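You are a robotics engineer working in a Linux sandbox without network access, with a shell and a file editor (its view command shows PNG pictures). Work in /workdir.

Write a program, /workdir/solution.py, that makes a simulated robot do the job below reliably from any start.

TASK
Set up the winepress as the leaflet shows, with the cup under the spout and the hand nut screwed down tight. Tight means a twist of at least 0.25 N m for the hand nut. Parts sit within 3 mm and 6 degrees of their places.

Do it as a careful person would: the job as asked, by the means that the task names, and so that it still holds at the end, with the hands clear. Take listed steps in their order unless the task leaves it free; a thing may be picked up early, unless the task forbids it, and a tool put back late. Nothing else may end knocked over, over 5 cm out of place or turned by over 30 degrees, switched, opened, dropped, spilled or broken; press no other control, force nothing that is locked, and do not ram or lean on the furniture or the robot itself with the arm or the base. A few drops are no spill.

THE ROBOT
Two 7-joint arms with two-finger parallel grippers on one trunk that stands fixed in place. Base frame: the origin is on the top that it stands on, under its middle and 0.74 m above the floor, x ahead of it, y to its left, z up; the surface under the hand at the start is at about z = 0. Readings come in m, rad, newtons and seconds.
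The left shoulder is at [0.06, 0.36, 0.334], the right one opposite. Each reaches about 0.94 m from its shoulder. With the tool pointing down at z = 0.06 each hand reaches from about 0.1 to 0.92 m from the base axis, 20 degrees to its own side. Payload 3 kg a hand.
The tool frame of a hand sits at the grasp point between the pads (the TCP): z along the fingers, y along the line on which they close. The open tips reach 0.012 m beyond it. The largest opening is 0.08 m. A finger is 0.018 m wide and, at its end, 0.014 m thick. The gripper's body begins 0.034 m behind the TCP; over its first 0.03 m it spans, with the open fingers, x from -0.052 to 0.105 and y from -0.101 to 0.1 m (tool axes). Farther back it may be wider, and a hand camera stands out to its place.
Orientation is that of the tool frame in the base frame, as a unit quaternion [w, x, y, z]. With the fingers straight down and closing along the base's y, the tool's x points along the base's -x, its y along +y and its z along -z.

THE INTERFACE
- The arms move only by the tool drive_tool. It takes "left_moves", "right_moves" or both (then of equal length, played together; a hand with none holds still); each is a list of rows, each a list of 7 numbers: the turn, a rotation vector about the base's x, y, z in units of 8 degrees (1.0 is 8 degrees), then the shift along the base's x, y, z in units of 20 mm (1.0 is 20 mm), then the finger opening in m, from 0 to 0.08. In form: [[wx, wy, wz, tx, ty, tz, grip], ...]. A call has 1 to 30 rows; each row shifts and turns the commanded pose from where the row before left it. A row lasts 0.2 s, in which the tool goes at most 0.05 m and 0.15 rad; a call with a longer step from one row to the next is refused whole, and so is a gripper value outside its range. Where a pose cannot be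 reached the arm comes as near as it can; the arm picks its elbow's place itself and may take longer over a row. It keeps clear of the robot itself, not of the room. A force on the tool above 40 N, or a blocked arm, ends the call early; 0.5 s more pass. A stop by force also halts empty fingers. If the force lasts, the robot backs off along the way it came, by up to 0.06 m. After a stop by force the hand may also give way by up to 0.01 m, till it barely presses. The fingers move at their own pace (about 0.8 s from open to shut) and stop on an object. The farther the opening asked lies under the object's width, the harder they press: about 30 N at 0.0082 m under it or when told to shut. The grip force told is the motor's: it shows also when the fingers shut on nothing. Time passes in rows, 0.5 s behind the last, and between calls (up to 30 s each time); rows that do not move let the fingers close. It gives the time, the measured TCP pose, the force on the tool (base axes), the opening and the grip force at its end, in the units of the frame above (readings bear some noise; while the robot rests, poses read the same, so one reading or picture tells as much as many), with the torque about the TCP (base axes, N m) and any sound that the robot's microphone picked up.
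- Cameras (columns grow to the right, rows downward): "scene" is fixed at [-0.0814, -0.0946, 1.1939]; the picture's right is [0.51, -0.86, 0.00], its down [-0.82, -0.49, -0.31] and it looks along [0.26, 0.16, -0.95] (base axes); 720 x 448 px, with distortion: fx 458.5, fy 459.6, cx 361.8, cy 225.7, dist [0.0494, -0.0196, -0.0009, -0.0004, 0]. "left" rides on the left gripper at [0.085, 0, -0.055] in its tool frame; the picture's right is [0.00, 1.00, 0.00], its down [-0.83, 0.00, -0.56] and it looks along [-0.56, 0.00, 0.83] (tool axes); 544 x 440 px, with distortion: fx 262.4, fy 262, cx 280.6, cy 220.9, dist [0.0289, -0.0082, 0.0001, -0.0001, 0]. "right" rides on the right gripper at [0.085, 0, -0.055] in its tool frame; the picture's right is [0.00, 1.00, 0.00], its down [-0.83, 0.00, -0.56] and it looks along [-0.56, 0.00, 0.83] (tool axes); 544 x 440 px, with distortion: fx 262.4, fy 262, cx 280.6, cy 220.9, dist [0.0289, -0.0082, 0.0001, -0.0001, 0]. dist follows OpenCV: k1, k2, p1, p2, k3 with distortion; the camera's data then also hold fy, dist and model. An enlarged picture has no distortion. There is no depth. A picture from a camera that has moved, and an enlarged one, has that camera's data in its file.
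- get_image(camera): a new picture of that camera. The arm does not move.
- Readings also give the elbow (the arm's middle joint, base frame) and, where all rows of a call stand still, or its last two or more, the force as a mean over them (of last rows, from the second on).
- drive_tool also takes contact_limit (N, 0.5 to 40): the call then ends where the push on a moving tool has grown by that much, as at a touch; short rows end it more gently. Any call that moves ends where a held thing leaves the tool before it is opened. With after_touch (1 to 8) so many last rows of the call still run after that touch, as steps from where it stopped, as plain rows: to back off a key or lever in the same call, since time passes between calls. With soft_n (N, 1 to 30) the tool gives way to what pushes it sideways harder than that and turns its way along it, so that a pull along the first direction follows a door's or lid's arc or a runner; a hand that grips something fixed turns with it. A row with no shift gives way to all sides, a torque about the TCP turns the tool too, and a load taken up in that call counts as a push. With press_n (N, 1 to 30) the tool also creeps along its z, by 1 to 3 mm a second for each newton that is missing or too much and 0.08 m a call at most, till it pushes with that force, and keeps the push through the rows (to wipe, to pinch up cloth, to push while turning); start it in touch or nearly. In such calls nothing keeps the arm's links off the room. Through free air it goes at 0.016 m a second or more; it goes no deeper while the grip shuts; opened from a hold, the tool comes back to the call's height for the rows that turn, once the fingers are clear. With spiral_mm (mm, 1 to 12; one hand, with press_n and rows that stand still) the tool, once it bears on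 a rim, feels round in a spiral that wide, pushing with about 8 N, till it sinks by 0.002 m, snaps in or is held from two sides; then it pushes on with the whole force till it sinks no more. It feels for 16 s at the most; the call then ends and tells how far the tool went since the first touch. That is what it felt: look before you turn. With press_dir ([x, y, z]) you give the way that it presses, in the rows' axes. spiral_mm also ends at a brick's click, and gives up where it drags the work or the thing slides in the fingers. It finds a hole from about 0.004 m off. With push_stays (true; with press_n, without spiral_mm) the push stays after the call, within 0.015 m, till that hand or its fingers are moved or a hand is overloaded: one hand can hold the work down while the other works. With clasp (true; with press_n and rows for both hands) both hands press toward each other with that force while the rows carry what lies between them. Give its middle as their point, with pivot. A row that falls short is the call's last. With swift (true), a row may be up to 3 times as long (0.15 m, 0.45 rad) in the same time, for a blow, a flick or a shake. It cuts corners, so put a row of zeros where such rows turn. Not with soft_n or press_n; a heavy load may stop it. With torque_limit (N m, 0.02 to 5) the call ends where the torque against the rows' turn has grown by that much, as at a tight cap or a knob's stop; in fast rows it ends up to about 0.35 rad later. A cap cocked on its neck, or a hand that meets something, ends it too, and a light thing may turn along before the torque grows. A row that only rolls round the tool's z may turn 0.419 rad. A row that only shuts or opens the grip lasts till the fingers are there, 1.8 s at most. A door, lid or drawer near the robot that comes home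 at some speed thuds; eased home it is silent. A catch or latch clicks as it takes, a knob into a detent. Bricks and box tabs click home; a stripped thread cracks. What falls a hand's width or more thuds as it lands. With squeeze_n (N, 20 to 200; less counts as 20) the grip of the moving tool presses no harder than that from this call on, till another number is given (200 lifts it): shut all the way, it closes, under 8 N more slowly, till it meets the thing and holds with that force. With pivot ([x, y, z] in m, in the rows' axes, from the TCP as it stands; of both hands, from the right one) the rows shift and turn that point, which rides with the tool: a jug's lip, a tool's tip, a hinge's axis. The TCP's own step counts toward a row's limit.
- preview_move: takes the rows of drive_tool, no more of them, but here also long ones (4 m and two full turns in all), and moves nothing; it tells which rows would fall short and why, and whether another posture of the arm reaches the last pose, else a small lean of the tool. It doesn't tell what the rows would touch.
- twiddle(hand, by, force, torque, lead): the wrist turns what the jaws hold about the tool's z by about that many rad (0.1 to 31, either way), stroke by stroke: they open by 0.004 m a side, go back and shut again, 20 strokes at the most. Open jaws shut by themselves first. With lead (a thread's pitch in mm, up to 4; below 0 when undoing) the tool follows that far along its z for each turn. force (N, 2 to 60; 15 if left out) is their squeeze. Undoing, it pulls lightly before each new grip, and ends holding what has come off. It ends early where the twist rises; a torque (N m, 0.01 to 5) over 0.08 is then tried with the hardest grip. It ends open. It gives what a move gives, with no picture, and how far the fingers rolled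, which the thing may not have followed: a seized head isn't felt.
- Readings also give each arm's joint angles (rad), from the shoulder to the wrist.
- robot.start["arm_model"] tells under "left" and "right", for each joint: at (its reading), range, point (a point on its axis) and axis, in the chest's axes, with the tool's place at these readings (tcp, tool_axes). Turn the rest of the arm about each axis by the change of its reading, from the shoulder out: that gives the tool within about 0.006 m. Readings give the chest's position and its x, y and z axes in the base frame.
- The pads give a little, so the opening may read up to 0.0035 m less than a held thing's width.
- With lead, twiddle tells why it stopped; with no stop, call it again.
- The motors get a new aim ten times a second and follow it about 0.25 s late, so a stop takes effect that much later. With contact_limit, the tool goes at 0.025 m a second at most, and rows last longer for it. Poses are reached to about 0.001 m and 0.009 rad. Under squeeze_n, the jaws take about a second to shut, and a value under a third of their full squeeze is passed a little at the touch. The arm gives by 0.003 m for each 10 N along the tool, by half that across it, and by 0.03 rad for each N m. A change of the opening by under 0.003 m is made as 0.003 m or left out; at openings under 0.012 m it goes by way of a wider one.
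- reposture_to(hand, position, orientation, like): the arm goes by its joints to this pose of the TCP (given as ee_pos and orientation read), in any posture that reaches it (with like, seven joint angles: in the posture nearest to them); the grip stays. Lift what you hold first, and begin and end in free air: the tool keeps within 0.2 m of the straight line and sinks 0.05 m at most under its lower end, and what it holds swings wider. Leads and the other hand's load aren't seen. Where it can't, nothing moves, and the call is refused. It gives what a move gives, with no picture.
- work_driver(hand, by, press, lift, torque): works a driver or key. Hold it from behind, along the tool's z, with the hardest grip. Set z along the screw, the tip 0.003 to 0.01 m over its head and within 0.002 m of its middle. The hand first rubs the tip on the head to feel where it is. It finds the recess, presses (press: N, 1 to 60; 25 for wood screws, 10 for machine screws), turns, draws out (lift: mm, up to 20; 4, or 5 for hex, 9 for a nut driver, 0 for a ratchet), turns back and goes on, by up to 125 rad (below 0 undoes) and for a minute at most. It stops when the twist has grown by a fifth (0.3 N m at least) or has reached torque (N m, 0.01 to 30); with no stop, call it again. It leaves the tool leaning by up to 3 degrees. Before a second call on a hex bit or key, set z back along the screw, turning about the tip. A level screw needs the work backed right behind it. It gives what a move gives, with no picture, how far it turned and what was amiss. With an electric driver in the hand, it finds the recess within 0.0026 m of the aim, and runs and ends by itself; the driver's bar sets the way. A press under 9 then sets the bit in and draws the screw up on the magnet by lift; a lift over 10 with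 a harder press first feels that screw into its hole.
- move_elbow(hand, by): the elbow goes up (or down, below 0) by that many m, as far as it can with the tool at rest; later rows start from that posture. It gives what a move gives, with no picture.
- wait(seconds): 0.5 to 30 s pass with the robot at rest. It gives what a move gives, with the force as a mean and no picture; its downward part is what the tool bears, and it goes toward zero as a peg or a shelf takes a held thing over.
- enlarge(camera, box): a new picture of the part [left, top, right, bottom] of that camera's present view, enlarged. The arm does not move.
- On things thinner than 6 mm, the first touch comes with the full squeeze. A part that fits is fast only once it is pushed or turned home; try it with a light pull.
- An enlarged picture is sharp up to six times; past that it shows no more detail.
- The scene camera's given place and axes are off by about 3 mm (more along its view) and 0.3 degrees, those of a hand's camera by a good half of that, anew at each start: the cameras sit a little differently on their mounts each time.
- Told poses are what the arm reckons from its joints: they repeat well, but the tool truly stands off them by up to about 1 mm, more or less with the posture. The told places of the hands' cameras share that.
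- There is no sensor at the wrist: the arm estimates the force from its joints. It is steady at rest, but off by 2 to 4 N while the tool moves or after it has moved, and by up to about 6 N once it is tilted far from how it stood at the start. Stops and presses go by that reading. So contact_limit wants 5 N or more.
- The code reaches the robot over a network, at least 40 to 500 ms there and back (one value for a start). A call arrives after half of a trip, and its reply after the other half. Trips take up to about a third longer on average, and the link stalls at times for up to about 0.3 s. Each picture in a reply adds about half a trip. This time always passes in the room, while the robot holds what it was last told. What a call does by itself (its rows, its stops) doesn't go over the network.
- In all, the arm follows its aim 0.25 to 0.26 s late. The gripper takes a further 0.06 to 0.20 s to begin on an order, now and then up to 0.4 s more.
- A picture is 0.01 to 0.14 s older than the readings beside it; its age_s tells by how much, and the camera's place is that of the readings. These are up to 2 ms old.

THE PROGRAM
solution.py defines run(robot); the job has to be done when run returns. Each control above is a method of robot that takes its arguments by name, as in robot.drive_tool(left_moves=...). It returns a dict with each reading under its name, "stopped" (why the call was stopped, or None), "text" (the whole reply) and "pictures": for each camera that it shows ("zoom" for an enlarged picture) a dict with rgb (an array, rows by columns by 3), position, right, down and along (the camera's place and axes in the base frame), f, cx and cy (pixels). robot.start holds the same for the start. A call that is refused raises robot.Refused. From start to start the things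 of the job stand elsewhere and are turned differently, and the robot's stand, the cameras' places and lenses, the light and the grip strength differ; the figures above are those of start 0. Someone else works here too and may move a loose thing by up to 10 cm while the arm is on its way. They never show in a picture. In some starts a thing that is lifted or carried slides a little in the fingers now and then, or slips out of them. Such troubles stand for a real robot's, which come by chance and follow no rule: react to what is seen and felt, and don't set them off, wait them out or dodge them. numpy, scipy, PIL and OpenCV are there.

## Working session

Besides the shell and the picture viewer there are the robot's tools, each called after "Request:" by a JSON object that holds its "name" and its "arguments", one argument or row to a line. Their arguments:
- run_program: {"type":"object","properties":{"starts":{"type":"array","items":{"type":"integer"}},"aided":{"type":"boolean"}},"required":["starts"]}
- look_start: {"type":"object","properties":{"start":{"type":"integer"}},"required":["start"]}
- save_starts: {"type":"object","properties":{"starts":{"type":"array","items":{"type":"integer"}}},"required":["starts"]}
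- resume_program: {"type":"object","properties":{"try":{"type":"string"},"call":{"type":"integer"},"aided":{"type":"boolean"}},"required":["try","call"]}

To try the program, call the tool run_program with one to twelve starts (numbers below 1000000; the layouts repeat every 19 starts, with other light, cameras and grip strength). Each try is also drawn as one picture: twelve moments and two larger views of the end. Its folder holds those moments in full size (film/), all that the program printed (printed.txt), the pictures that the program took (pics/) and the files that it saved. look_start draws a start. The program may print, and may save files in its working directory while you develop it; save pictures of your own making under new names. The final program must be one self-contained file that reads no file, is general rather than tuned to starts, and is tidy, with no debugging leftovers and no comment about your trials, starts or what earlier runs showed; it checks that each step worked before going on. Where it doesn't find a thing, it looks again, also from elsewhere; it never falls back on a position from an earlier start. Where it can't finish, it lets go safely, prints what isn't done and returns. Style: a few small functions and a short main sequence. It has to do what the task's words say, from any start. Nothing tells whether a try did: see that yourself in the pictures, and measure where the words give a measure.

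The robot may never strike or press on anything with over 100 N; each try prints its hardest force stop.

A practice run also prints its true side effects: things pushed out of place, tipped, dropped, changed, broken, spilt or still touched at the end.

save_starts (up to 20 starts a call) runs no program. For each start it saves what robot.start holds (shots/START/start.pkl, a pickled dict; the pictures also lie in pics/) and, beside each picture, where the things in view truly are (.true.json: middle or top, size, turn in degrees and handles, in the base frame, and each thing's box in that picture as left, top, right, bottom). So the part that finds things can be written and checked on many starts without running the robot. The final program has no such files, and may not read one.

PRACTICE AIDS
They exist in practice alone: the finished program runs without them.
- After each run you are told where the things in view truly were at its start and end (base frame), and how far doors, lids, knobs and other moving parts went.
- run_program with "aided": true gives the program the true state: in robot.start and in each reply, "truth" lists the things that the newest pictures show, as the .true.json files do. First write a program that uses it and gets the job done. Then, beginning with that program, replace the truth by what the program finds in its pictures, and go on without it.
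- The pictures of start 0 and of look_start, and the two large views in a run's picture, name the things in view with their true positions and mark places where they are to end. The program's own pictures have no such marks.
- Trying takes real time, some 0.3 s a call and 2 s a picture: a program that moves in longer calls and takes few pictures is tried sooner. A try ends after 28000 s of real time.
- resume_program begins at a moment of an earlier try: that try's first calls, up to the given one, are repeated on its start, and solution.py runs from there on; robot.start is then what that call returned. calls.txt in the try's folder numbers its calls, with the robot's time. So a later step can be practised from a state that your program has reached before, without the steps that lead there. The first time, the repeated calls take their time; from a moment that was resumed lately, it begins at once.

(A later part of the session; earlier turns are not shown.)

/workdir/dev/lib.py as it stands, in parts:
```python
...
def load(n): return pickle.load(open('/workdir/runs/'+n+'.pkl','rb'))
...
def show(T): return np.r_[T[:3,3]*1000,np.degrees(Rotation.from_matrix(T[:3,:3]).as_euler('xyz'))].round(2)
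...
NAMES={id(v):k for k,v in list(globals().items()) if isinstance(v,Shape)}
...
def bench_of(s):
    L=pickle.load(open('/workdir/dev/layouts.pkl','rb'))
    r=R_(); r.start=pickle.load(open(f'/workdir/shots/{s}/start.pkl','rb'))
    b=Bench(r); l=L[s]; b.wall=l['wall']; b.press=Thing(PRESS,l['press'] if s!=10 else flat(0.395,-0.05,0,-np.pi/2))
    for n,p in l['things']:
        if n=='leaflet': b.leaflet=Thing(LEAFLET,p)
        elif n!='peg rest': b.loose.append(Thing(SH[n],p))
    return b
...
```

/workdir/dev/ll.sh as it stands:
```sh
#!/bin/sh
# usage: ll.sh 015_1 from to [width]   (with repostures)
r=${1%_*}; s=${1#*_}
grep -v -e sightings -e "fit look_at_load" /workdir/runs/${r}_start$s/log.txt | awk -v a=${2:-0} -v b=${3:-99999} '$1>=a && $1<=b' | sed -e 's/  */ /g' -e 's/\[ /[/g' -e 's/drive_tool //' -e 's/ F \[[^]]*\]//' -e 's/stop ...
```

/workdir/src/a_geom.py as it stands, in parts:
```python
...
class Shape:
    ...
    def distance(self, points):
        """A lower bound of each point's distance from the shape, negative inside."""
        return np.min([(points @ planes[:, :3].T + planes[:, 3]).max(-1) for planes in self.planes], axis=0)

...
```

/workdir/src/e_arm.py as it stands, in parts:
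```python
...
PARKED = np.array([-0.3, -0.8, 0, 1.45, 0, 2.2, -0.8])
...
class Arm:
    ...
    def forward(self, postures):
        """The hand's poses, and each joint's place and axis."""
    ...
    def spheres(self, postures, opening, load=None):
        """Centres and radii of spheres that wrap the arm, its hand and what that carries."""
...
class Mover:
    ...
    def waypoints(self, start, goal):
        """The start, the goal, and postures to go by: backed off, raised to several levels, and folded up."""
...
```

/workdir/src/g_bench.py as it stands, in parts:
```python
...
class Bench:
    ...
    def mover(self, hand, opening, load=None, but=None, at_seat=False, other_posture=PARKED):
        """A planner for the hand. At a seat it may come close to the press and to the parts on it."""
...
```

```bash
cd /workdir && dev/ll.sh 016_3 150 175 220; cat > dev/t25.py <<'EOF'
exec(open('dev/lib.py').read())
def explain(m,q,floor):
    c,r=m.arm.spheres(q,m.opening,m.load)
    rooms=[((t.distance(c)-r-be),NAMES[id(t.shape)]) for t,be in m.obstacles]
    d,w=cKDTree(m.other_arm[0][0]).query(c,3); rooms.append(((d-m.other_arm[1][w]).min(-1)-r-0.015,'other')); rooms.append((5*(c[...,2]-r-floor),'floor'))
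    ro,n=min(rooms,key=lambda x:x[0].min())
    return f'{n}:{ro.min()*1000:.0f}@s{ro.min(0).argmin()}/t{ro.min(1).argmin()}'
if __name__=='__main__':
  for s,hi,q,w in ((3,1,[1.74,-1.22,-1.46,2.8,-1.17,0.73,-3.43],0.018),(8,0,[1.36,1.18,-0.74,1.36,-0.13,0.42,-1.8],0.056),(13,0,[1.75,1.13,-0.95,1.61,-0.26,0.36,1.56],0.037)):
    b=bench_of(s); h=b.hands[hi]; m=b.mover(h,w); q=np.array(q)
    N=m.waypoints(q,PARKED)
    print(s,h.arm.limits)
    for i,n in enumerate(N):
        print(i,n.round(2),show(h.arm.forward(n[None])[0][0])[:3],explain(m,n[None],b.floor),explain(m,np.linspace(q,n,33),b.floor),explain(m,np.linspace(n,PARKED,33),b.floor))
EOF
export OMP_NUM_THREADS=1 OPENBLAS_NUM_THREADS=1; python dev/t25.py
```

```text
150 226.9 fit pick HALF_BOARD 0.95 [671.1 -81.9 -0.2 0. -0. 120.1] moved [-0.4 0.9 -0.2] truth-est [0.7 0.2 0.2] yaw 120.0 tilt 0
151 229.0 . r [-4.6 11.3 -22.7] g38 [660.8 -130.3 69.2 -179.7 -29.8 119.7] w38.5 q [0.25 0.74 0. 1.68 0.62 0.97 0.89] 
152 231.7 . r [-11.4 19. -39.4] g38 [649.6 -112.1 29.8 -179.9 -30.3 120.4] w38.5 q [0.27 0.81 0.03 1.68 0.64 0.91 0.86] 
153 232.8 . r [0. 0. 0.] g0 [649.5 -112.2 29.7 -179.9 -30.3 120.4] w13.3 q [0.27 0.81 0.03 1.68 0.64 0.9 0.86] 
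154 236.2 . r [-0.1 1. 60.1] g0 [649.2 -110.8 90.3 179.5 -30. 120.2] w13.3 q [0.27 0.68 0.02 1.73 0.62 0.96 0.91] 
155 236.2 load [-2.1 33.8 33.8 179.6 -30.3 0.1] truth-est [-0.3 -0.1 0.5] yaw 120.0 tilt 1
155 236.2 > place half boards right 0.90
156 238.7 . r reposture_to [649. -110.5 129.2 179.6 -30. 120.1] w13.3 q [0.28 0.61 0.01 1.74 0.6 1.01 0.95] 
157 242.4 . r reposture_to [533.9 -160.4 403.5 -167.5 3.6 -80.1] w13.3 q [1.03 -0.32 -0.58 2.24 -0.22 0.96 -1.18] 
158 246.0 . r reposture_to [341.8 -65.4 295.9 -179.4 -30.4 89.5] w13.3 q [1.84 -1.24 -1.23 2.74 -1.05 0.87 -3.29] 
160 247.0 load [-3.2 33.7 35. 179.5 -31.3 -0.1] truth-est [0.2 -0.2 0.7] yaw 90.0 tilt 2
161 251.9 . r [-0.3 -1. -90.6] g0 [341.3 -65.9 205.7 -179.5 -31.3 89.7] w13.3 q [1.9 -1.15 -1.54 2.78 -1.32 0.64 -3.24] 
162 251.9 load [-3.3 33.9 35.2 179.5 -32.1 -0.2] truth-est [-0.6 -0.7 0.6] yaw 90.0 tilt 1
163 253.7 . r [18.5 -0.5 -1.7] g0 [359.8 -66.5 203.4 -179.2 -32. 89.1] w13.3 q [1.92 -1.16 -1.57 2.74 -1.31 0.63 -3.27] 
164 253.7 load [-3.3 33.9 35.2 179.4 -32.3 -0.3] truth-est [-0.1 -0.4 1.4] yaw 90.0 tilt 0
165 253.7 fit press PRESS 0.84 [395.2 -49.4 0. -0. -0.1 -90. ] moved [-0.3 1.3 0.1] 
166 255.2 . r [-0.2 1.6 0.5] g0 [359.5 -65.5 204.3 -179.3 -32.3 89.4] w13.3 q [1.92 -1.16 -1.57 2.74 -1.31 0.63 -3.28] 
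167 255.2 load [-3.3 34. 35.2 179.3 -32.4 -0.3] truth-est [-0.5 -0.6 0.9] yaw 90.0 tilt 1
168 255.2 fit press PRESS 0.84 [395.2 -49.3 0.1 -0. -0.1 -90. ] moved [-0.4 1.5 0.2] 
169 257.8 . r [1.7 0.4 -34. ] g0 [361.3 -64.5 171. -179.4 -32.1 89.7] w13.3 q [1.98 -1.13 -1.69 2.72 -1.42 0.56 -3.24] 
170 259.0 . r [0. 0. 0.] g17 [361.3 -64.4 169.8 -178.9 -32.5 89.3] w17.1 q [1.98 -1.14 -1.7 2.72 -1.41 0.56 -3.25] 
171 262.7 . r [0.9 -37.7 59. ] g17 [362.3 -102.2 229. -178.9 -32.5 89.3] w17.1 q [1.74 -1.22 -1.46 2.8 -1.17 0.73 -3.43] 
172 262.7 fit press PRESS 0.70 [394.9 -49.3 -0.1 -0. -0.1 -90. ] moved [-0.7 1.3 0. ] 
173 262.7 fit check_seat HALF_BOARD 0.99 [394.5 -48.6 139.1 -0.4 0.1 90.1] moved [-0.1 -0.2 -1.1] truth-est [0.1 -0.4 1.1] yaw 90.0 tilt 0
173 262.7 > do_step lower blocks
173 262.7 > fetch lower blocks
173 262.7 > pick left 1.92
173 262.7 ! pick no free route for the right arm
173 262.7 ! fetch no free route for the right arm
173 262.7 > recover
173 262.7 > fetch lower blocks
173 262.7 > pick right 1.97
173 262.7 ! pick no free route for the right arm
173 262.7 ! fetch no free route for the right arm
173 262.7 > recover
173 262.7 > fetch lower blocks
173 262.7 > pick right 1.97
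173 262.7 ! pick no free route for the right arm
173 262.7 ! fetch no free route for the right arm
173 262.7 > recover
173 262.7 > fetch lower blocks
173 262.7 > pick left 1.55
173 262.7 ! pick no free route for the right arm
173 262.7 ! fetch no free route for the right arm
173 262.7 > recover
173 262.7 > fetch lower blocks
173 262.7 > pick right 1.74
173 262.7 ! pick no free route for the right arm
173 262.7 ! fetch no free route for the right arm
173 262.7 > recover
173 262.7 > fetch lower blocks
173 262.7 > pick left 1.39
173 262.7 ! pick no free route for the right arm
173 262.7 ! fetch no free route for the right arm
173 262.7 > recover
173 262.7 > fetch lower blocks
173 262.7 > pick right 1.35
173 262.7 ! pick no free route for the right arm
173 262.7 ! fetch no free route for the right arm
173 262.7 > recover
173 262.7 > fetch lower blocks
173 262.7 > pick right 1.20
173 262.7 ! pick no free route for the right arm
173 262.7 ! fetch no free route for the right arm
173 262.7 > recover
173 262.7 > fetch lower blocks
173 262.7 > pick left 1.25
173 262.7 ! pick no free route for the right arm
173 262.7 ! fetch no free route for the right arm
173 262.7 > recover
173 262.7 > fetch lower blocks
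173 262.7 > pick right 1.38
173 262.7 ! pick no free route for the right arm
173 262.7 ! fetch no free route for the right arm
173 262.7 > recover
173 262.7 > fetch lower blocks
173 262.7 > pick left 1.33
173 262.7 ! pick no free route for the right arm
173 262.7 ! fetch no free route for the right arm
173 262.7 > recover
173 262.7 > fetch lower blocks
173 262.7 > pick right 0.95
173 262.7 ! pick no free route for the right arm
173 262.7 ! fetch no free route for the right arm
173 262.7 > recover
173 262.7 > fetch lower blocks
173 262.7 > pick left 0.92
173 262.7 ! pick no free route for the right arm
173 262.7 ! fetch no free route for the right arm
173 262.7 > recover
173 262.7 > fetch lower blocks
173 262.7 > pick right 1.00
173 262.7 ! pick no free route for the right arm
173 262.7 ! fetch no free route for the right arm
173 262.7 > recover
173 262.7 > fetch lower blocks
173 262.7 > pick right 0.97
173 262.7 ! pick no free route for the right arm
173 262.7 ! fetch no free route for the right arm
173 262.7 > recover
173 262.7 > fetch lower blocks
173 262.7 > pick right 0.97
173 262.7 ! pick no free route for the right arm
173 262.7 ! fetch no free route for the right arm
173 262.7 > recover
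173 262.7 > fetch lower blocks
173 262.7 > pick left 0.55
173 262.7 ! pick no free route for the right arm
173 262.7 ! fetch no free route for the right arm
173 262.7 > recover
173 262.7 > fetch lower blocks
173 262.7 > pick right 0.74
173 262.7 ! pick no free route for the right arm
173 262.7 ! fetch no free route for the right arm
173 262.7 > recover
173 262.7 > fetch lower blocks
173 262.7 > pick left 0.39
173 262.7 ! pick no free route for the right arm
173 262.7 ! fetch no free route for the right arm
173 262.7 > recover
173 262.7 > fetch lower blocks
173 262.7 > pick right 0.35
173 262.7 ! pick no free route for the right arm
173 262.7 ! fetch no free route for the right arm
173 262.7 > recover
173 262.7 > fetch lower blocks
173 262.7 > pick right 0.20
173 262.7 ! pick no free route for the right arm
173 262.7 ! fetch no free route for the right arm
173 262.7 > recover
173 262.7 > fetch lower blocks
173 262.7 > pick left 0.25
173 262.7 ! pick no free route for the right arm
173 262.7 ! fetch no free route for the right arm
173 262.7 > recover
173 262.7 > fetch lower blocks
173 262.7 > pick right 0.38
173 262.7 ! pick no free route for the right arm
173 262.7 ! fetch no free route for the right arm
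173 262.7 > recover
173 262.7 > fetch lower blocks
173 262.7 > pick left 0.33
173 262.7 ! pick no free route for the right arm
173 262.7 ! fetch no free route for the right arm
173 262.7 > recover
3 [[-2.8623 -1.7279 -2.8623  0.1047 -2.8623 -0.576  -3.6477]
 [ 2.8623  1.7279  2.8623  3.0369  2.8623  3.1241  2.0769]]
0 [ 1.74 -1.22 -1.46  2.8  -1.17  0.73 -3.43] [ 359.74 -101.51  227.84] ARM_BASE:24@s34/t0 ARM_BASE:24@s34/t0 ARM_BASE:-8@s34/t11
1 [-0.3  -0.8   0.    1.45  0.    2.2  -0.8 ] [ 195.11 -401.67  795.85] ARM_BASE:42@s34/t0 ARM_BASE:-8@s34/t11 ARM_BASE:42@s34/t0
2 [ 1.62 -1.46 -1.27  2.8  -1.05  1.03 -3.48] [ 361.01 -139.04  286.91] ARM_BASE:40@s34/t0 ARM_BASE:24@s34/t0 ARM_BASE:-2@s34/t10
3 [-0.3  -0.53  0.    0.9   0.    2.47 -0.8 ] [ 175.89 -395.71  862.89] ARM_BASE:79@s34/t0 ARM_BASE:-2@s34/t8 ARM_BASE:41@s34/t31
4 [ 0.72 -0.97 -0.66  1.95 -0.53  1.62 -2.14] [ 406.77 -554.11  620.9 ] ARM_BASE:27@s34/t0 ARM_BASE:-6@s34/t20 ARM_BASE:27@s34/t0
5 [ 2.25 -0.79 -0.67  1.3  -0.48  1.85 -3.4 ] [ 359.74 -101.51  795.85] ARM_BASE:40@s34/t0 ARM_BASE:-2@s34/t13 ARM_BASE:39@s34/t29
6 [-0.3  -0.73  0.    1.32  0.    2.26 -0.8 ] [ 195.11 -401.67  815.85] ARM_BASE:51@s34/t0 ARM_BASE:-7@s34/t10 ARM_BASE:41@s34/t28
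7 [ 1.01 -0.47 -0.87  1.05 -0.36  1.99 -2.31] [ 431.41 -549.09  795.85] ARM_BASE:85@s34/t0 ARM_BASE:6@s34/t9 ARM_BASE:41@s34/t31
8 [ 1.75 -1.39 -1.35  2.77 -1.15  0.93 -3.38] [ 359.74 -101.51  267.84] PRESS_BULK:26@s26/t0 PRESS_BULK:24@s26/t16 ARM_BASE:-5@s34/t11
9 [-0.3  -0.65  0.    1.18  0.    2.32 -0.8 ] [ 195.11 -401.67  835.85] ARM_BASE:63@s34/t0 ARM_BASE:-5@s34/t9 ARM_BASE:41@s34/t30
10 [ 0.75 -0.96 -0.7   2.   -0.55  1.54 -2.13] [ 431.41 -549.09  595.57] ARM_BASE:22@s34/t0 ARM_BASE:-6@s34/t19 ARM_BASE:22@s34/t0
11 [ 1.75 -1.4  -1.25  2.75 -1.07  0.98 -3.38] [ 359.74 -101.51  297.84] PRESS_BULK:34@s27/t0 PRESS_BULK:22@s26/t16 ARM_BASE:-4@s34/t11
12 [-0.3  -0.48  0.    0.87  0.    2.46 -0.8 ] [ 195.11 -401.67  865.85] ARM_BASE:84@s34/t0 ARM_BASE:-0@s34/t8 ARM_BASE:41@s34/t31
13 [ 0.77 -0.91 -0.69  1.9  -0.53  1.6  -2.14] [ 431.41 -549.09  625.57] ARM_BASE:24@s34/t0 ARM_BASE:-2@s34/t18 ARM_BASE:24@s34/t0
14 [ 1.77 -1.41 -1.16  2.71 -0.99  1.04 -3.38] [ 359.74 -101.51  330.  ] ARM_BASE:34@s34/t0 PRESS_BULK:20@s26/t16 ARM_BASE:-3@s34/t11
15 [-0.3  -0.14  0.    0.25  0.    2.74 -0.8 ] [ 195.11 -401.67  876.09] ARM_BASE:109@s34/t0 ARM_BASE:3@s34/t6 ARM_BASE:42@s34/t32
16 [ 0.79 -0.86 -0.68  1.79 -0.5   1.65 -2.15] [ 431.41 -549.09  655.57] ARM_BASE:34@s34/t0 ARM_BASE:0@s34/t16 ARM_BASE:34@s34/t0
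17 [ 1.88 -1.39 -0.89  2.5  -0.78  1.25 -3.34] [ 359.74 -101.51  450.  ] ARM_BASE:27@s34/t0 PRESS_BULK:15@s26/t8 ARM_BASE:-4@s34/t12
18 [-0.3  -0.14  0.    0.25  0.    2.74 -0.8 ] [ 195.28 -401.74  876.24] ARM_BASE:109@s34/t0 ARM_BASE:3@s34/t6 ARM_BASE:42@s34/t32
19 [ 0.84 -0.76 -0.69  1.58 -0.46  1.76 -2.19] [ 431.41 -549.09  705.57] ARM_BASE:46@s34/t0 ARM_BASE:3@s34/t14 ARM_BASE:40@s34/t27
20 [ 1.74 -0.8   0.    1.45  0.    2.2  -3.43] [  36.27 -220.72  795.81] ARM_BASE:41@s34/t0 ARM_BASE:4@s34/t15 ARM_BASE:39@s34/t11
21 [-0.3  -0.8   0.    1.45  0.    2.2  -0.8 ] [ 195.11 -401.67  795.85] ARM_BASE:42@s34/t0 ARM_BASE:-8@s34/t11 ARM_BASE:42@s34/t0
22 [ 0.72 -0.8   0.    1.45  0.    2.2  -2.12] [ 166.27 -266.68  795.84] ARM_BASE:42@s34/t0 ARM_BASE:1@s34/t14 ARM_BASE:39@s34/t6
23 [-0.3  -0.8   0.    1.45  0.    2.2  -0.8 ] [ 195.11 -401.67  795.85] ARM_BASE:42@s34/t0 ARM_BASE:-8@s34/t11 ARM_BASE:42@s34/t0
24 [ 0.  -0.3  0.   2.3  0.   1.2 -0.8] [ 504.87 -359.91  363.61] ARM_BASE:100@s34/t0 ARM_BASE:3@s34/t7 ARM_BASE:42@s34/t31
8 [[-2.8623 -1.7279 -2.8623  0.1047 -2.8623 -0.576  -3.6477]
 [ 2.8623  1.7279  2.8623  3.0369  2.8623  3.1241  2.0769]]
0 [ 1.36  1.18 -0.74  1.36 -0.13  0.42 -1.8 ] [ 635.98 -198.72   80.8 ] ARM_BASE:19@s34/t0 ARM_BASE:19@s34/t0 WALL:-36@s16/t11
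1 [-0.3  -0.8   0.    1.45  0.    2.2  -0.8 ] [194.86 401.75 795.96] ARM_BASE:42@s34/t0 WALL:-36@s16/t11 ARM_BASE:42@s34/t0
2 [ 1.52  1.03 -0.8   1.55 -0.16  0.43 -1.78] [ 587.13 -203.99  130.66] ARM_BASE:7@s34/t0 ARM_BASE:7@s34/t32 WALL:2@s16/t12
3 [-0.3  -0.53  0.    0.9  -0.    2.47 -0.8 ] [175.63 395.8  863.  ] ARM_BASE:79@s34/t0 WALL:-48@s16/t12 ARM_BASE:41@s34/t31
4 [ 0.53  0.2  -0.37  1.21 -0.06  1.49 -1.31] [690.24 243.28 597.54] WALL:20@s16/t0 WALL:-33@s16/t22 WALL:20@s16/t0
5 [ 1.05  0.82 -0.74  0.3   0.08  1.59 -2.44] [ 600.61 -147.92  637.85] ARM_BASE:39@s34/t0 ARM_BASE:-1@s34/t12 ARM_BASE:39@s34/t0
6 [-0.3  -0.73  0.    1.32 -0.    2.26 -0.8 ] [194.86 401.75 815.96] ARM_BASE:51@s34/t0 WALL:-40@s16/t12 ARM_BASE:41@s34/t28
7 [ 0.27  0.62 -0.37  0.2   0.16  2.09 -1.44] [657.87 267.38 691.17] WALL:51@s16/t0 WALL:-61@s16/t20 ARM_BASE:42@s34/t32
8 [ 1.38  1.1  -0.75  1.4  -0.14  0.45 -1.84] [ 635.98 -198.72  120.8 ] ARM_BASE:12@s34/t0 ARM_BASE:12@s34/t32 WALL:-26@s16/t11
9 [-0.3  -0.65  0.    1.18 -0.    2.32 -0.8 ] [194.86 401.75 835.96] ARM_BASE:63@s34/t0 WALL:-44@s16/t12 ARM_BASE:41@s34/t30
10 [ 0.52  0.23 -0.37  1.24 -0.04  1.43 -1.32] [708.75 249.31 570.3 ] WALL:2@s16/t0 WALL:-42@s16/t23 WALL:2@s16/t0
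11 [ 1.41  0.96 -0.77  1.44 -0.16  0.53 -1.91] [ 635.98 -198.72  200.  ] ARM_BASE:15@s34/t0 ARM_BASE:4@s34/t23 WALL:-7@s16/t11
12 [-0.3  -0.48  0.    0.87 -0.    2.46 -0.8 ] [194.86 401.75 865.96] ARM_BASE:84@s34/t0 WALL:-51@s16/t12 ARM_BASE:41@s34/t31
13 [ 0.5   0.29 -0.38  1.09 -0.02  1.53 -1.34] [708.75 249.31 600.3 ] WALL:2@s16/t0 WALL:-47@s16/t22 WALL:2@s16/t0
14 [ 1.42  0.78 -0.8   1.37 -0.17  0.71 -2.02] [ 635.98 -198.72  330.  ] ARM_BASE:42@s34/t0 ARM_BASE:3@s34/t13 WALL:18@s16/t10
15 [-0.3  -0.14  0.    0.25 -0.    2.74 -0.8 ] [194.85 401.76 876.23] ARM_BASE:109@s34/t0 WALL:-57@s16/t12 ARM_BASE:42@s34/t32
16 [ 0.46  0.38 -0.38  0.87  0.02  1.66 -1.36] [708.75 249.31 630.3 ] WALL:2@s16/t0 WALL:-55@s16/t22 WALL:2@s16/t0
17 [ 1.38  0.72 -0.8   1.15 -0.15  0.95 -2.14] [ 635.98 -198.72  450.  ] ARM_BASE:53@s34/t0 ARM_BASE:3@s34/t11 WALL:36@s16/t9
18 [-0.3  -0.14  0.    0.25  0.    2.74 -0.8 ] [195.02 401.81 876.38] ARM_BASE:109@s34/t0 WALL:-57@s16/t12 ARM_BASE:42@s34/t32
19 [ 0.27  0.68 -0.35  0.2   0.15  2.01 -1.39] [692.05 256.27 659.99] WALL:18@s16/t0 WALL:-70@s16/t21 WALL:18@s16/t0
20 [ 1.36 -0.8   0.    1.45  0.    2.2  -1.8 ] [ 89.45 221.86 795.96] ARM_BASE:42@s34/t0 ARM_BASE:7@s34/t2 ARM_BASE:39@s34/t5
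21 [-0.3  -0.8   0.    1.45  0.    2.2  -0.8 ] [194.86 401.75 795.96] ARM_BASE:42@s34/t0 WALL:-36@s16/t11 ARM_BASE:42@s34/t0
22 [ 0.53 -0.8   0.    1.45  0.    2.2  -1.3 ] [181.79 288.58 795.96] ARM_BASE:39@s34/t0 ARM_BASE:4@s34/t2 ARM_BASE:39@s34/t0
23 [-0.3  -0.8   0.    1.45  0.    2.2  -0.8 ] [194.86 401.75 795.96] ARM_BASE:42@s34/t0 WALL:-36@s16/t11 ARM_BASE:42@s34/t0
24 [ 0.  -0.3  0.   2.3  0.   1.2 -0.8] [504.57 359.98 363.72] ARM_BASE:100@s34/t0 ARM_BASE:-1@s34/t3 ARM_BASE:42@s34/t31
13 [[-2.8623 -1.7279 -2.8623  0.1047 -2.8623 -0.576  -3.6477]
 [ 2.8623  1.7279  2.8623  3.0369  2.8623  3.1241  2.0769]]
0 [ 1.75  1.13 -0.95  1.61 -0.26  0.36  1.56] [ 521.69 -252.34  130.76] floor:-1098@s20/t0 floor:-1098@s20/t0 floor:-1098@s20/t0
1 [-0.3  -0.8   0.    1.45  0.    2.2  -0.8 ] [194.99 401.78 796.17] ARM_BASE:42@s34/t0 floor:-1098@s20/t0 ARM_BASE:42@s34/t0
2 [ 1.92  1.02 -1.01  1.76 -0.28  0.41  1.58] [ 464.61 -252.21  171.29] floor:-896@s20/t0 floor:-1098@s20/t0 floor:-896@s20/t0
3 [-0.3  -0.53 -0.    0.9   0.    2.47 -0.8 ] [175.76 395.83 863.21] ARM_BASE:79@s34/t0 floor:-1098@s20/t0 ARM_BASE:41@s34/t31
4 [ 0.74  0.17 -0.47  1.35 -0.13  1.46  0.37] [669.04 197.68 558.76] WALL:38@s18/t0 floor:-1098@s20/t0 WALL:38@s18/t0
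5 [ 1.37  0.74 -0.96  0.45  0.02  1.47  0.71] [ 507.85 -211.7   703.13] ARM_BASE:50@s34/t0 floor:-1098@s20/t0 ARM_BASE:42@s34/t32
6 [-0.3  -0.73 -0.    1.32  0.    2.26 -0.8 ] [194.99 401.78 816.17] ARM_BASE:51@s34/t0 floor:-1098@s20/t0 ARM_BASE:41@s34/t28
7 [ 0.48  0.58 -0.55  0.33  0.17  2.09  0.12] [645.18 216.93 678.31] WALL:60@s18/t0 floor:-1098@s20/t0 ARM_BASE:42@s34/t32
8 [ 1.77  1.05 -0.97  1.64 -0.27  0.39  1.52] [ 521.69 -252.34  170.76] floor:-898@s20/t0 floor:-1098@s20/t0 floor:-898@s20/t0
9 [-0.3  -0.65 -0.    1.18  0.    2.32 -0.8 ] [194.99 401.78 836.17] ARM_BASE:63@s34/t0 floor:-1098@s20/t0 ARM_BASE:41@s34/t30
10 [ 0.72  0.19 -0.48  1.4  -0.11  1.39  0.36] [685.02 207.77 531.36] WALL:22@s18/t0 floor:-1098@s20/t0 WALL:22@s18/t0
11 [ 1.78  1.   -0.98  1.65 -0.28  0.42  1.48] [ 521.69 -252.34  200.76] floor:-748@s20/t0 floor:-1098@s20/t0 floor:-748@s20/t0
12 [-0.3  -0.48 -0.    0.87  0.    2.46 -0.8 ] [194.99 401.78 866.17] ARM_BASE:84@s34/t0 floor:-1098@s20/t0 ARM_BASE:41@s34/t31
13 [ 0.7   0.22 -0.48  1.28 -0.09  1.48  0.33] [685.02 207.77 561.36] WALL:22@s18/t0 floor:-1098@s20/t0 WALL:22@s18/t0
14 [ 1.83  0.79 -1.04  1.62 -0.31  0.57  1.34] [ 521.69 -252.34  330.  ] floor:-102@s20/t0 floor:-1098@s20/t0 floor:-102@s20/t0
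15 [-0.3  -0.14 -0.    0.25  0.    2.74 -0.8 ] [194.99 401.78 876.45] ARM_BASE:109@s34/t0 floor:-1098@s20/t0 ARM_BASE:42@s34/t32
16 [ 0.68  0.27 -0.49  1.13 -0.06  1.57  0.31] [685.02 207.77 591.36] WALL:22@s18/t0 floor:-1098@s20/t0 WALL:22@s18/t0
17 [ 1.82  0.66 -1.06  1.46 -0.31  0.77  1.19] [ 521.69 -252.34  450.  ] ARM_BASE:61@s34/t0 floor:-1098@s20/t0 ARM_BASE:42@s34/t32
18 [-0.3  -0.14  0.    0.25  0.    2.74 -0.8 ] [195.16 401.83 876.6 ] ARM_BASE:109@s34/t0 floor:-1098@s20/t0 ARM_BASE:42@s34/t32
19 [ 0.58  0.45 -0.5   0.72  0.03  1.81  0.25] [685.02 207.77 641.36] WALL:22@s18/t0 floor:-1098@s20/t0 WALL:22@s18/t0
20 [ 1.75 -0.8   0.    1.45  0.    2.2   1.56] [ 34.85 220.97 796.16] ARM_BASE:42@s34/t0 floor:-1098@s20/t0 ARM_BASE:39@s34/t10
21 [-0.3  -0.8   0.    1.45  0.    2.2  -0.8 ] [194.99 401.78 796.17] ARM_BASE:42@s34/t0 floor:-1098@s20/t0 ARM_BASE:42@s34/t0
22 [ 0.72 -0.8   0.    1.45  0.    2.2   0.38] [165.79 266.33 796.17] ARM_BASE:42@s34/t0 floor:-1098@s20/t0 ARM_BASE:39@s34/t8
23 [-0.3  -0.8   0.    1.45  0.    2.2  -0.8 ] [194.99 401.78 796.17] ARM_BASE:42@s34/t0 floor:-1098@s20/t0 ARM_BASE:42@s34/t0
24 [ 0.  -0.3  0.   2.3  0.   1.2 -0.8] [504.75 360.04 363.88] ARM_BASE:101@s34/t0 floor:-1098@s20/t0 ARM_BASE:42@s34/t31
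```

```bash
cd /workdir && export OMP_NUM_THREADS=1 OPENBLAS_NUM_THREADS=1; cat > dev/x.py <<'EOF'
exec(open('dev/lib.py').read())
b=bench_of(0)
for h in b.hands:
    print(h.arm.points, h.arm.axes, h.arm.side)
L=pickle.load(open('/workdir/dev/layouts.pkl','rb'))
for s in range(19):
    l=L[s]; print(s, show(l['press'])[[0,1,5]].round(), 'wall',show(l['wall'])[[0,1,5]].round(), [ (n[:4],*show(p)[[0,1]].round().astype(int).tolist()) for n,p in l['things']])
EOF
python dev/x.py; cat dev/t12.py | head -30
```

```text
[[ 0.0599  0.3601  0.3342]
 [ 0.0599  0.3601  0.3342]
 [-0.1013  0.3579  0.606 ]
 [-0.0303  0.3602  0.6481]
 [ 0.3574  0.37    0.5863]
 [ 0.3574  0.37    0.5863]
 [ 0.4453  0.3721  0.4793]] [[ 0.      0.     -1.    ]
 [-0.0134  0.9999  0.    ]
 [ 0.51    0.0068 -0.8601]
 [-0.0267  0.9996 -0.0079]
 [-0.9322 -0.0221  0.3612]
 [-0.0237  0.9997 -0.0001]
 [ 0.0005  0.0001  1.    ]] -1.0
[[ 0.0599 -0.3599  0.3342]
 [ 0.0599 -0.3599  0.3342]
 [ 0.0226 -0.3776  0.6475]
 [ 0.0929 -0.3357  0.6583]
 [ 0.4303 -0.1354  0.6421]
 [ 0.4303 -0.1354  0.6421]
 [ 0.5061 -0.0906  0.5351]] [[ 0.      0.      1.    ]
 [-0.4293  0.9032  0.    ]
 [-0.118  -0.0561  0.9914]
 [-0.5109  0.8595 -0.0122]
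 [ 0.8338  0.4921 -0.2501]
 [-0.5082  0.8612  0.0002]
 [-0.0001  0.0002 -1.    ]] 1.0
0 [394.  51. -90.] wall [828.   0.   0.] [('half', 240, 360), ('notc', 237, -387), ('notc', 174, -176), ('half', 361, 405), ('notc', 186, -8), ('notc', 313, -257), ('pres', 501, 234), ('thic', 505, 411), ('enam', 642, 68), ('hand', 183, 176), ('peg ', 505, 411), ('leaf', 694, 404)]
1 [395.  53. -90.] wall [828.   0.   0.] [('half', 148, 41), ('notc', 312, -408), ('notc', 214, -184), ('half', 362, 349), ('notc', 616, -59), ('notc', 629, -194), ('pres', 632, 37), ('thic', 487, 253), ('enam', 524, -304), ('hand', 142, 181), ('leaf', 696, 315), ('peg ', 487, 253)]
2 [396.  50. -90.] wall [828.   0.   0.] [('half', 154, 196), ('notc', 191, -348), ('notc', 400, -218), ('half', 372, 561), ('notc', 173, -167), ('notc', 487, -383), ('pres', 421, 252), ('thic', 464, 417), ('enam', 627, -38), ('hand', 377, 406), ('leaf', 668, 317), ('peg ', 464, 417)]
3 [394. -55. -90.] wall [828.   0.   0.] [('half', 341, 376), ('notc', 244, -389), ('notc', 301, -526), ('half', 593, -63), ('notc', 193, -97), ('notc', 375, -332), ('pres', 375, 184), ('thic', 487, 186), ('enam', 231, -227), ('hand', 244, 75), ('leaf', 670, 245), ('peg ', 487, 186)]
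4 [396. 152. -90.] wall [828.  -7.  -0.] [('notc', 217, 67), ('notc', 291, -279), ('half', 362, 568), ('notc', 336, -152), ('notc', 465, -230), ('pres', 582, 156), ('thic', 495, 453), ('enam', 637, -150), ('hand', 210, 442)]
5 [ 317.   51. -135.] wall [ 441. -441.  -45.] [('half', 404, 425), ('notc', 129, 125), ('notc', 330, -341), ('half', 476, 255), ('notc', 74, -123), ('notc', 199, -230), ('pres', 418, -127), ('thic', 584, 155), ('enam', 328, -219), ('hand', 698, 278), ('leaf', 749, 83), ('peg ', 584, 155)]
6 [394.  47. -91.] wall [824.   0.   0.] [('half', 162, 278), ('notc', 177, -29), ('notc', 200, -203), ('half', 329, 268), ('notc', 557, -9), ('notc', 532, -279), ('pres', 528, 245), ('thic', 548, 335), ('enam', 619, -161), ('hand', 374, 528), ('leaf', 707, 319)]
7 [400. 144. -90.] wall [820.   7.   0.] [('half', 336, 371), ('notc', 234, 4), ('half', 363, 385), ('notc', 606, 18), ('notc', 372, -178), ('pres', 618, 191), ('thic', 492, 406), ('enam', 541, -166), ('hand', 387, 532), ('leaf', 672, 493), ('peg ', 492, 406)]
8 [397.  51. -90.] wall [824.   7.   0.] [('half', 250, 279), ('notc', 211, -115), ('notc', 385, -221), ('half', 319, 580), ('notc', 592, -32), ('notc', 108, -143), ('pres', 494, 264), ('thic', 444, 373), ('enam', 643, -196), ('hand', 332, 400), ('leaf', 672, 444), ('peg ', 444, 373)]
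9 [394.  45. -91.] wall [832.   0.   0.] [('half', 255, 307), ('notc', 554, -51), ('notc', 219, -229), ('half', 365, 265), ('notc', 363, -224), ('notc', 607, -260), ('pres', 643, 85), ('thic', 494, 405), ('enam', 162, -102), ('hand', 373, 446), ('leaf', 699, 388)]
10 [0. 0. 0.] wall [828.   0.   0.] [('half', 192, 24), ('notc', 252, -110), ('notc', 238, -289), ('half', 295, 279), ('notc', 542, -229), ('notc', 419, -344), ('pres', 334, 451), ('thic', 436, 295), ('enam', 381, -257), ('peg ', 436, 295), ('leaf', 657, 411)]
11 [400. -45. -90.] wall [820.   7.   0.] [('half', 145, 199), ('notc', 244, -47), ('notc', 280, -476), ('half', 251, 204), ('notc', 335, -394), ('notc', 170, -161), ('pres', 520, 166), ('thic', 407, 263), ('enam', 374, -304), ('hand', 410, 449)]
12 [387. 155. -90.] wall [828.   0.   0.] [('half', 185, 307), ('notc', 182, 97), ('notc', 239, -13), ('half', 325, 451), ('notc', 420, -269), ('notc', 403, -122), ('pres', 486, 583), ('thic', 457, 395), ('enam', 186, -142), ('leaf', 673, 406), ('peg ', 457, 395)]
13 [356.  48. -91.] wall [780.   0.   0.] [('half', 120, 130), ('notc', 603, -274), ('notc', 398, -419), ('half', 308, 303), ('notc', 120, -23), ('notc', 271, -234), ('pres', 568, 54), ('thic', 449, 389), ('enam', 525, -69), ('hand', 235, 316)]
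14 [395.  43. -90.] wall [828.   7.   0.] [('half', 381, 457), ('notc', 592, -313), ('notc', 367, -332), ('half', 358, 290), ('notc', 284, -306), ('notc', 192, -68), ('pres', 545, 6), ('thic', 422, 231), ('enam', 475, -258), ('hand', 167, 160), ('peg ', 422, 231), ('leaf', 681, 346)]
15 [ 393. -150.  -90.] wall [832.   0.   0.] [('half', 153, 11), ('notc', 307, -422), ('notc', 440, -495), ('half', 372, 91), ('notc', 202, -197), ('pres', 525, 40), ('thic', 530, 131), ('enam', 626, -320), ('hand', 384, 183), ('leaf', 695, 122)]
16 [401.  51. -90.] wall [828.   0.   0.] [('half', 93, 226), ('notc', 415, -270), ('notc', 400, -412), ('half', 296, 300), ('notc', 303, -340), ('notc', 580, -116), ('pres', 619, 37), ('thic', 463, 406), ('enam', 511, -274), ('hand', 363, 472)]
17 [399.  56. -90.] wall [832.   0.   0.] [('half', 260, 350), ('notc', 580, -24), ('notc', 429, -246), ('half', 377, 329), ('notc', 261, -354), ('notc', 218, -145), ('pres', 514, 224), ('thic', 515, 342), ('enam', 538, -223), ('hand', 303, 458), ('leaf', 693, 425), ('peg ', 515, 342)]
18 [396. -50. -90.] wall [828.   0.   0.] [('half', 146, 156), ('notc', 212, -255), ('notc', 283, -498), ('half', 308, 189), ('notc', 432, -427), ('notc', 590, -301), ('pres', 632, -27), ('thic', 465, 273), ('enam', 433, -339), ('hand', 314, 346)]
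exec(open('dev/lib.py').read())
out={}
for s in range(19):
    st=pickle.load(open(f'shots/{s}/start.pkl','rb'))
    ps={c:pic(st['pictures'][c]) for c in st['pictures']}
    wall=find_wall([ps['left'],ps['right']])
    P=max((find_press(p) for p in ps.values()),key=lambda t:t.score)
    tt=tthings(truth0(s))
    print(s,show(wall)[[0,1,5]],show(P.pose)[[0,1,5]],round(P.score,2),len(tt),sorted(n[:5] for n,_ in tt) if len(tt)!=12 else '', np.round(st['left_joint angles'],1),np.round(st['right_joint angles'],1))
    out[s]=dict(wall=wall,press=P.pose,things=[(n,t.pose) for n,t in tt])
pickle.dump(out,open('dev/layouts.pkl','wb'))
print(st.keys())
```

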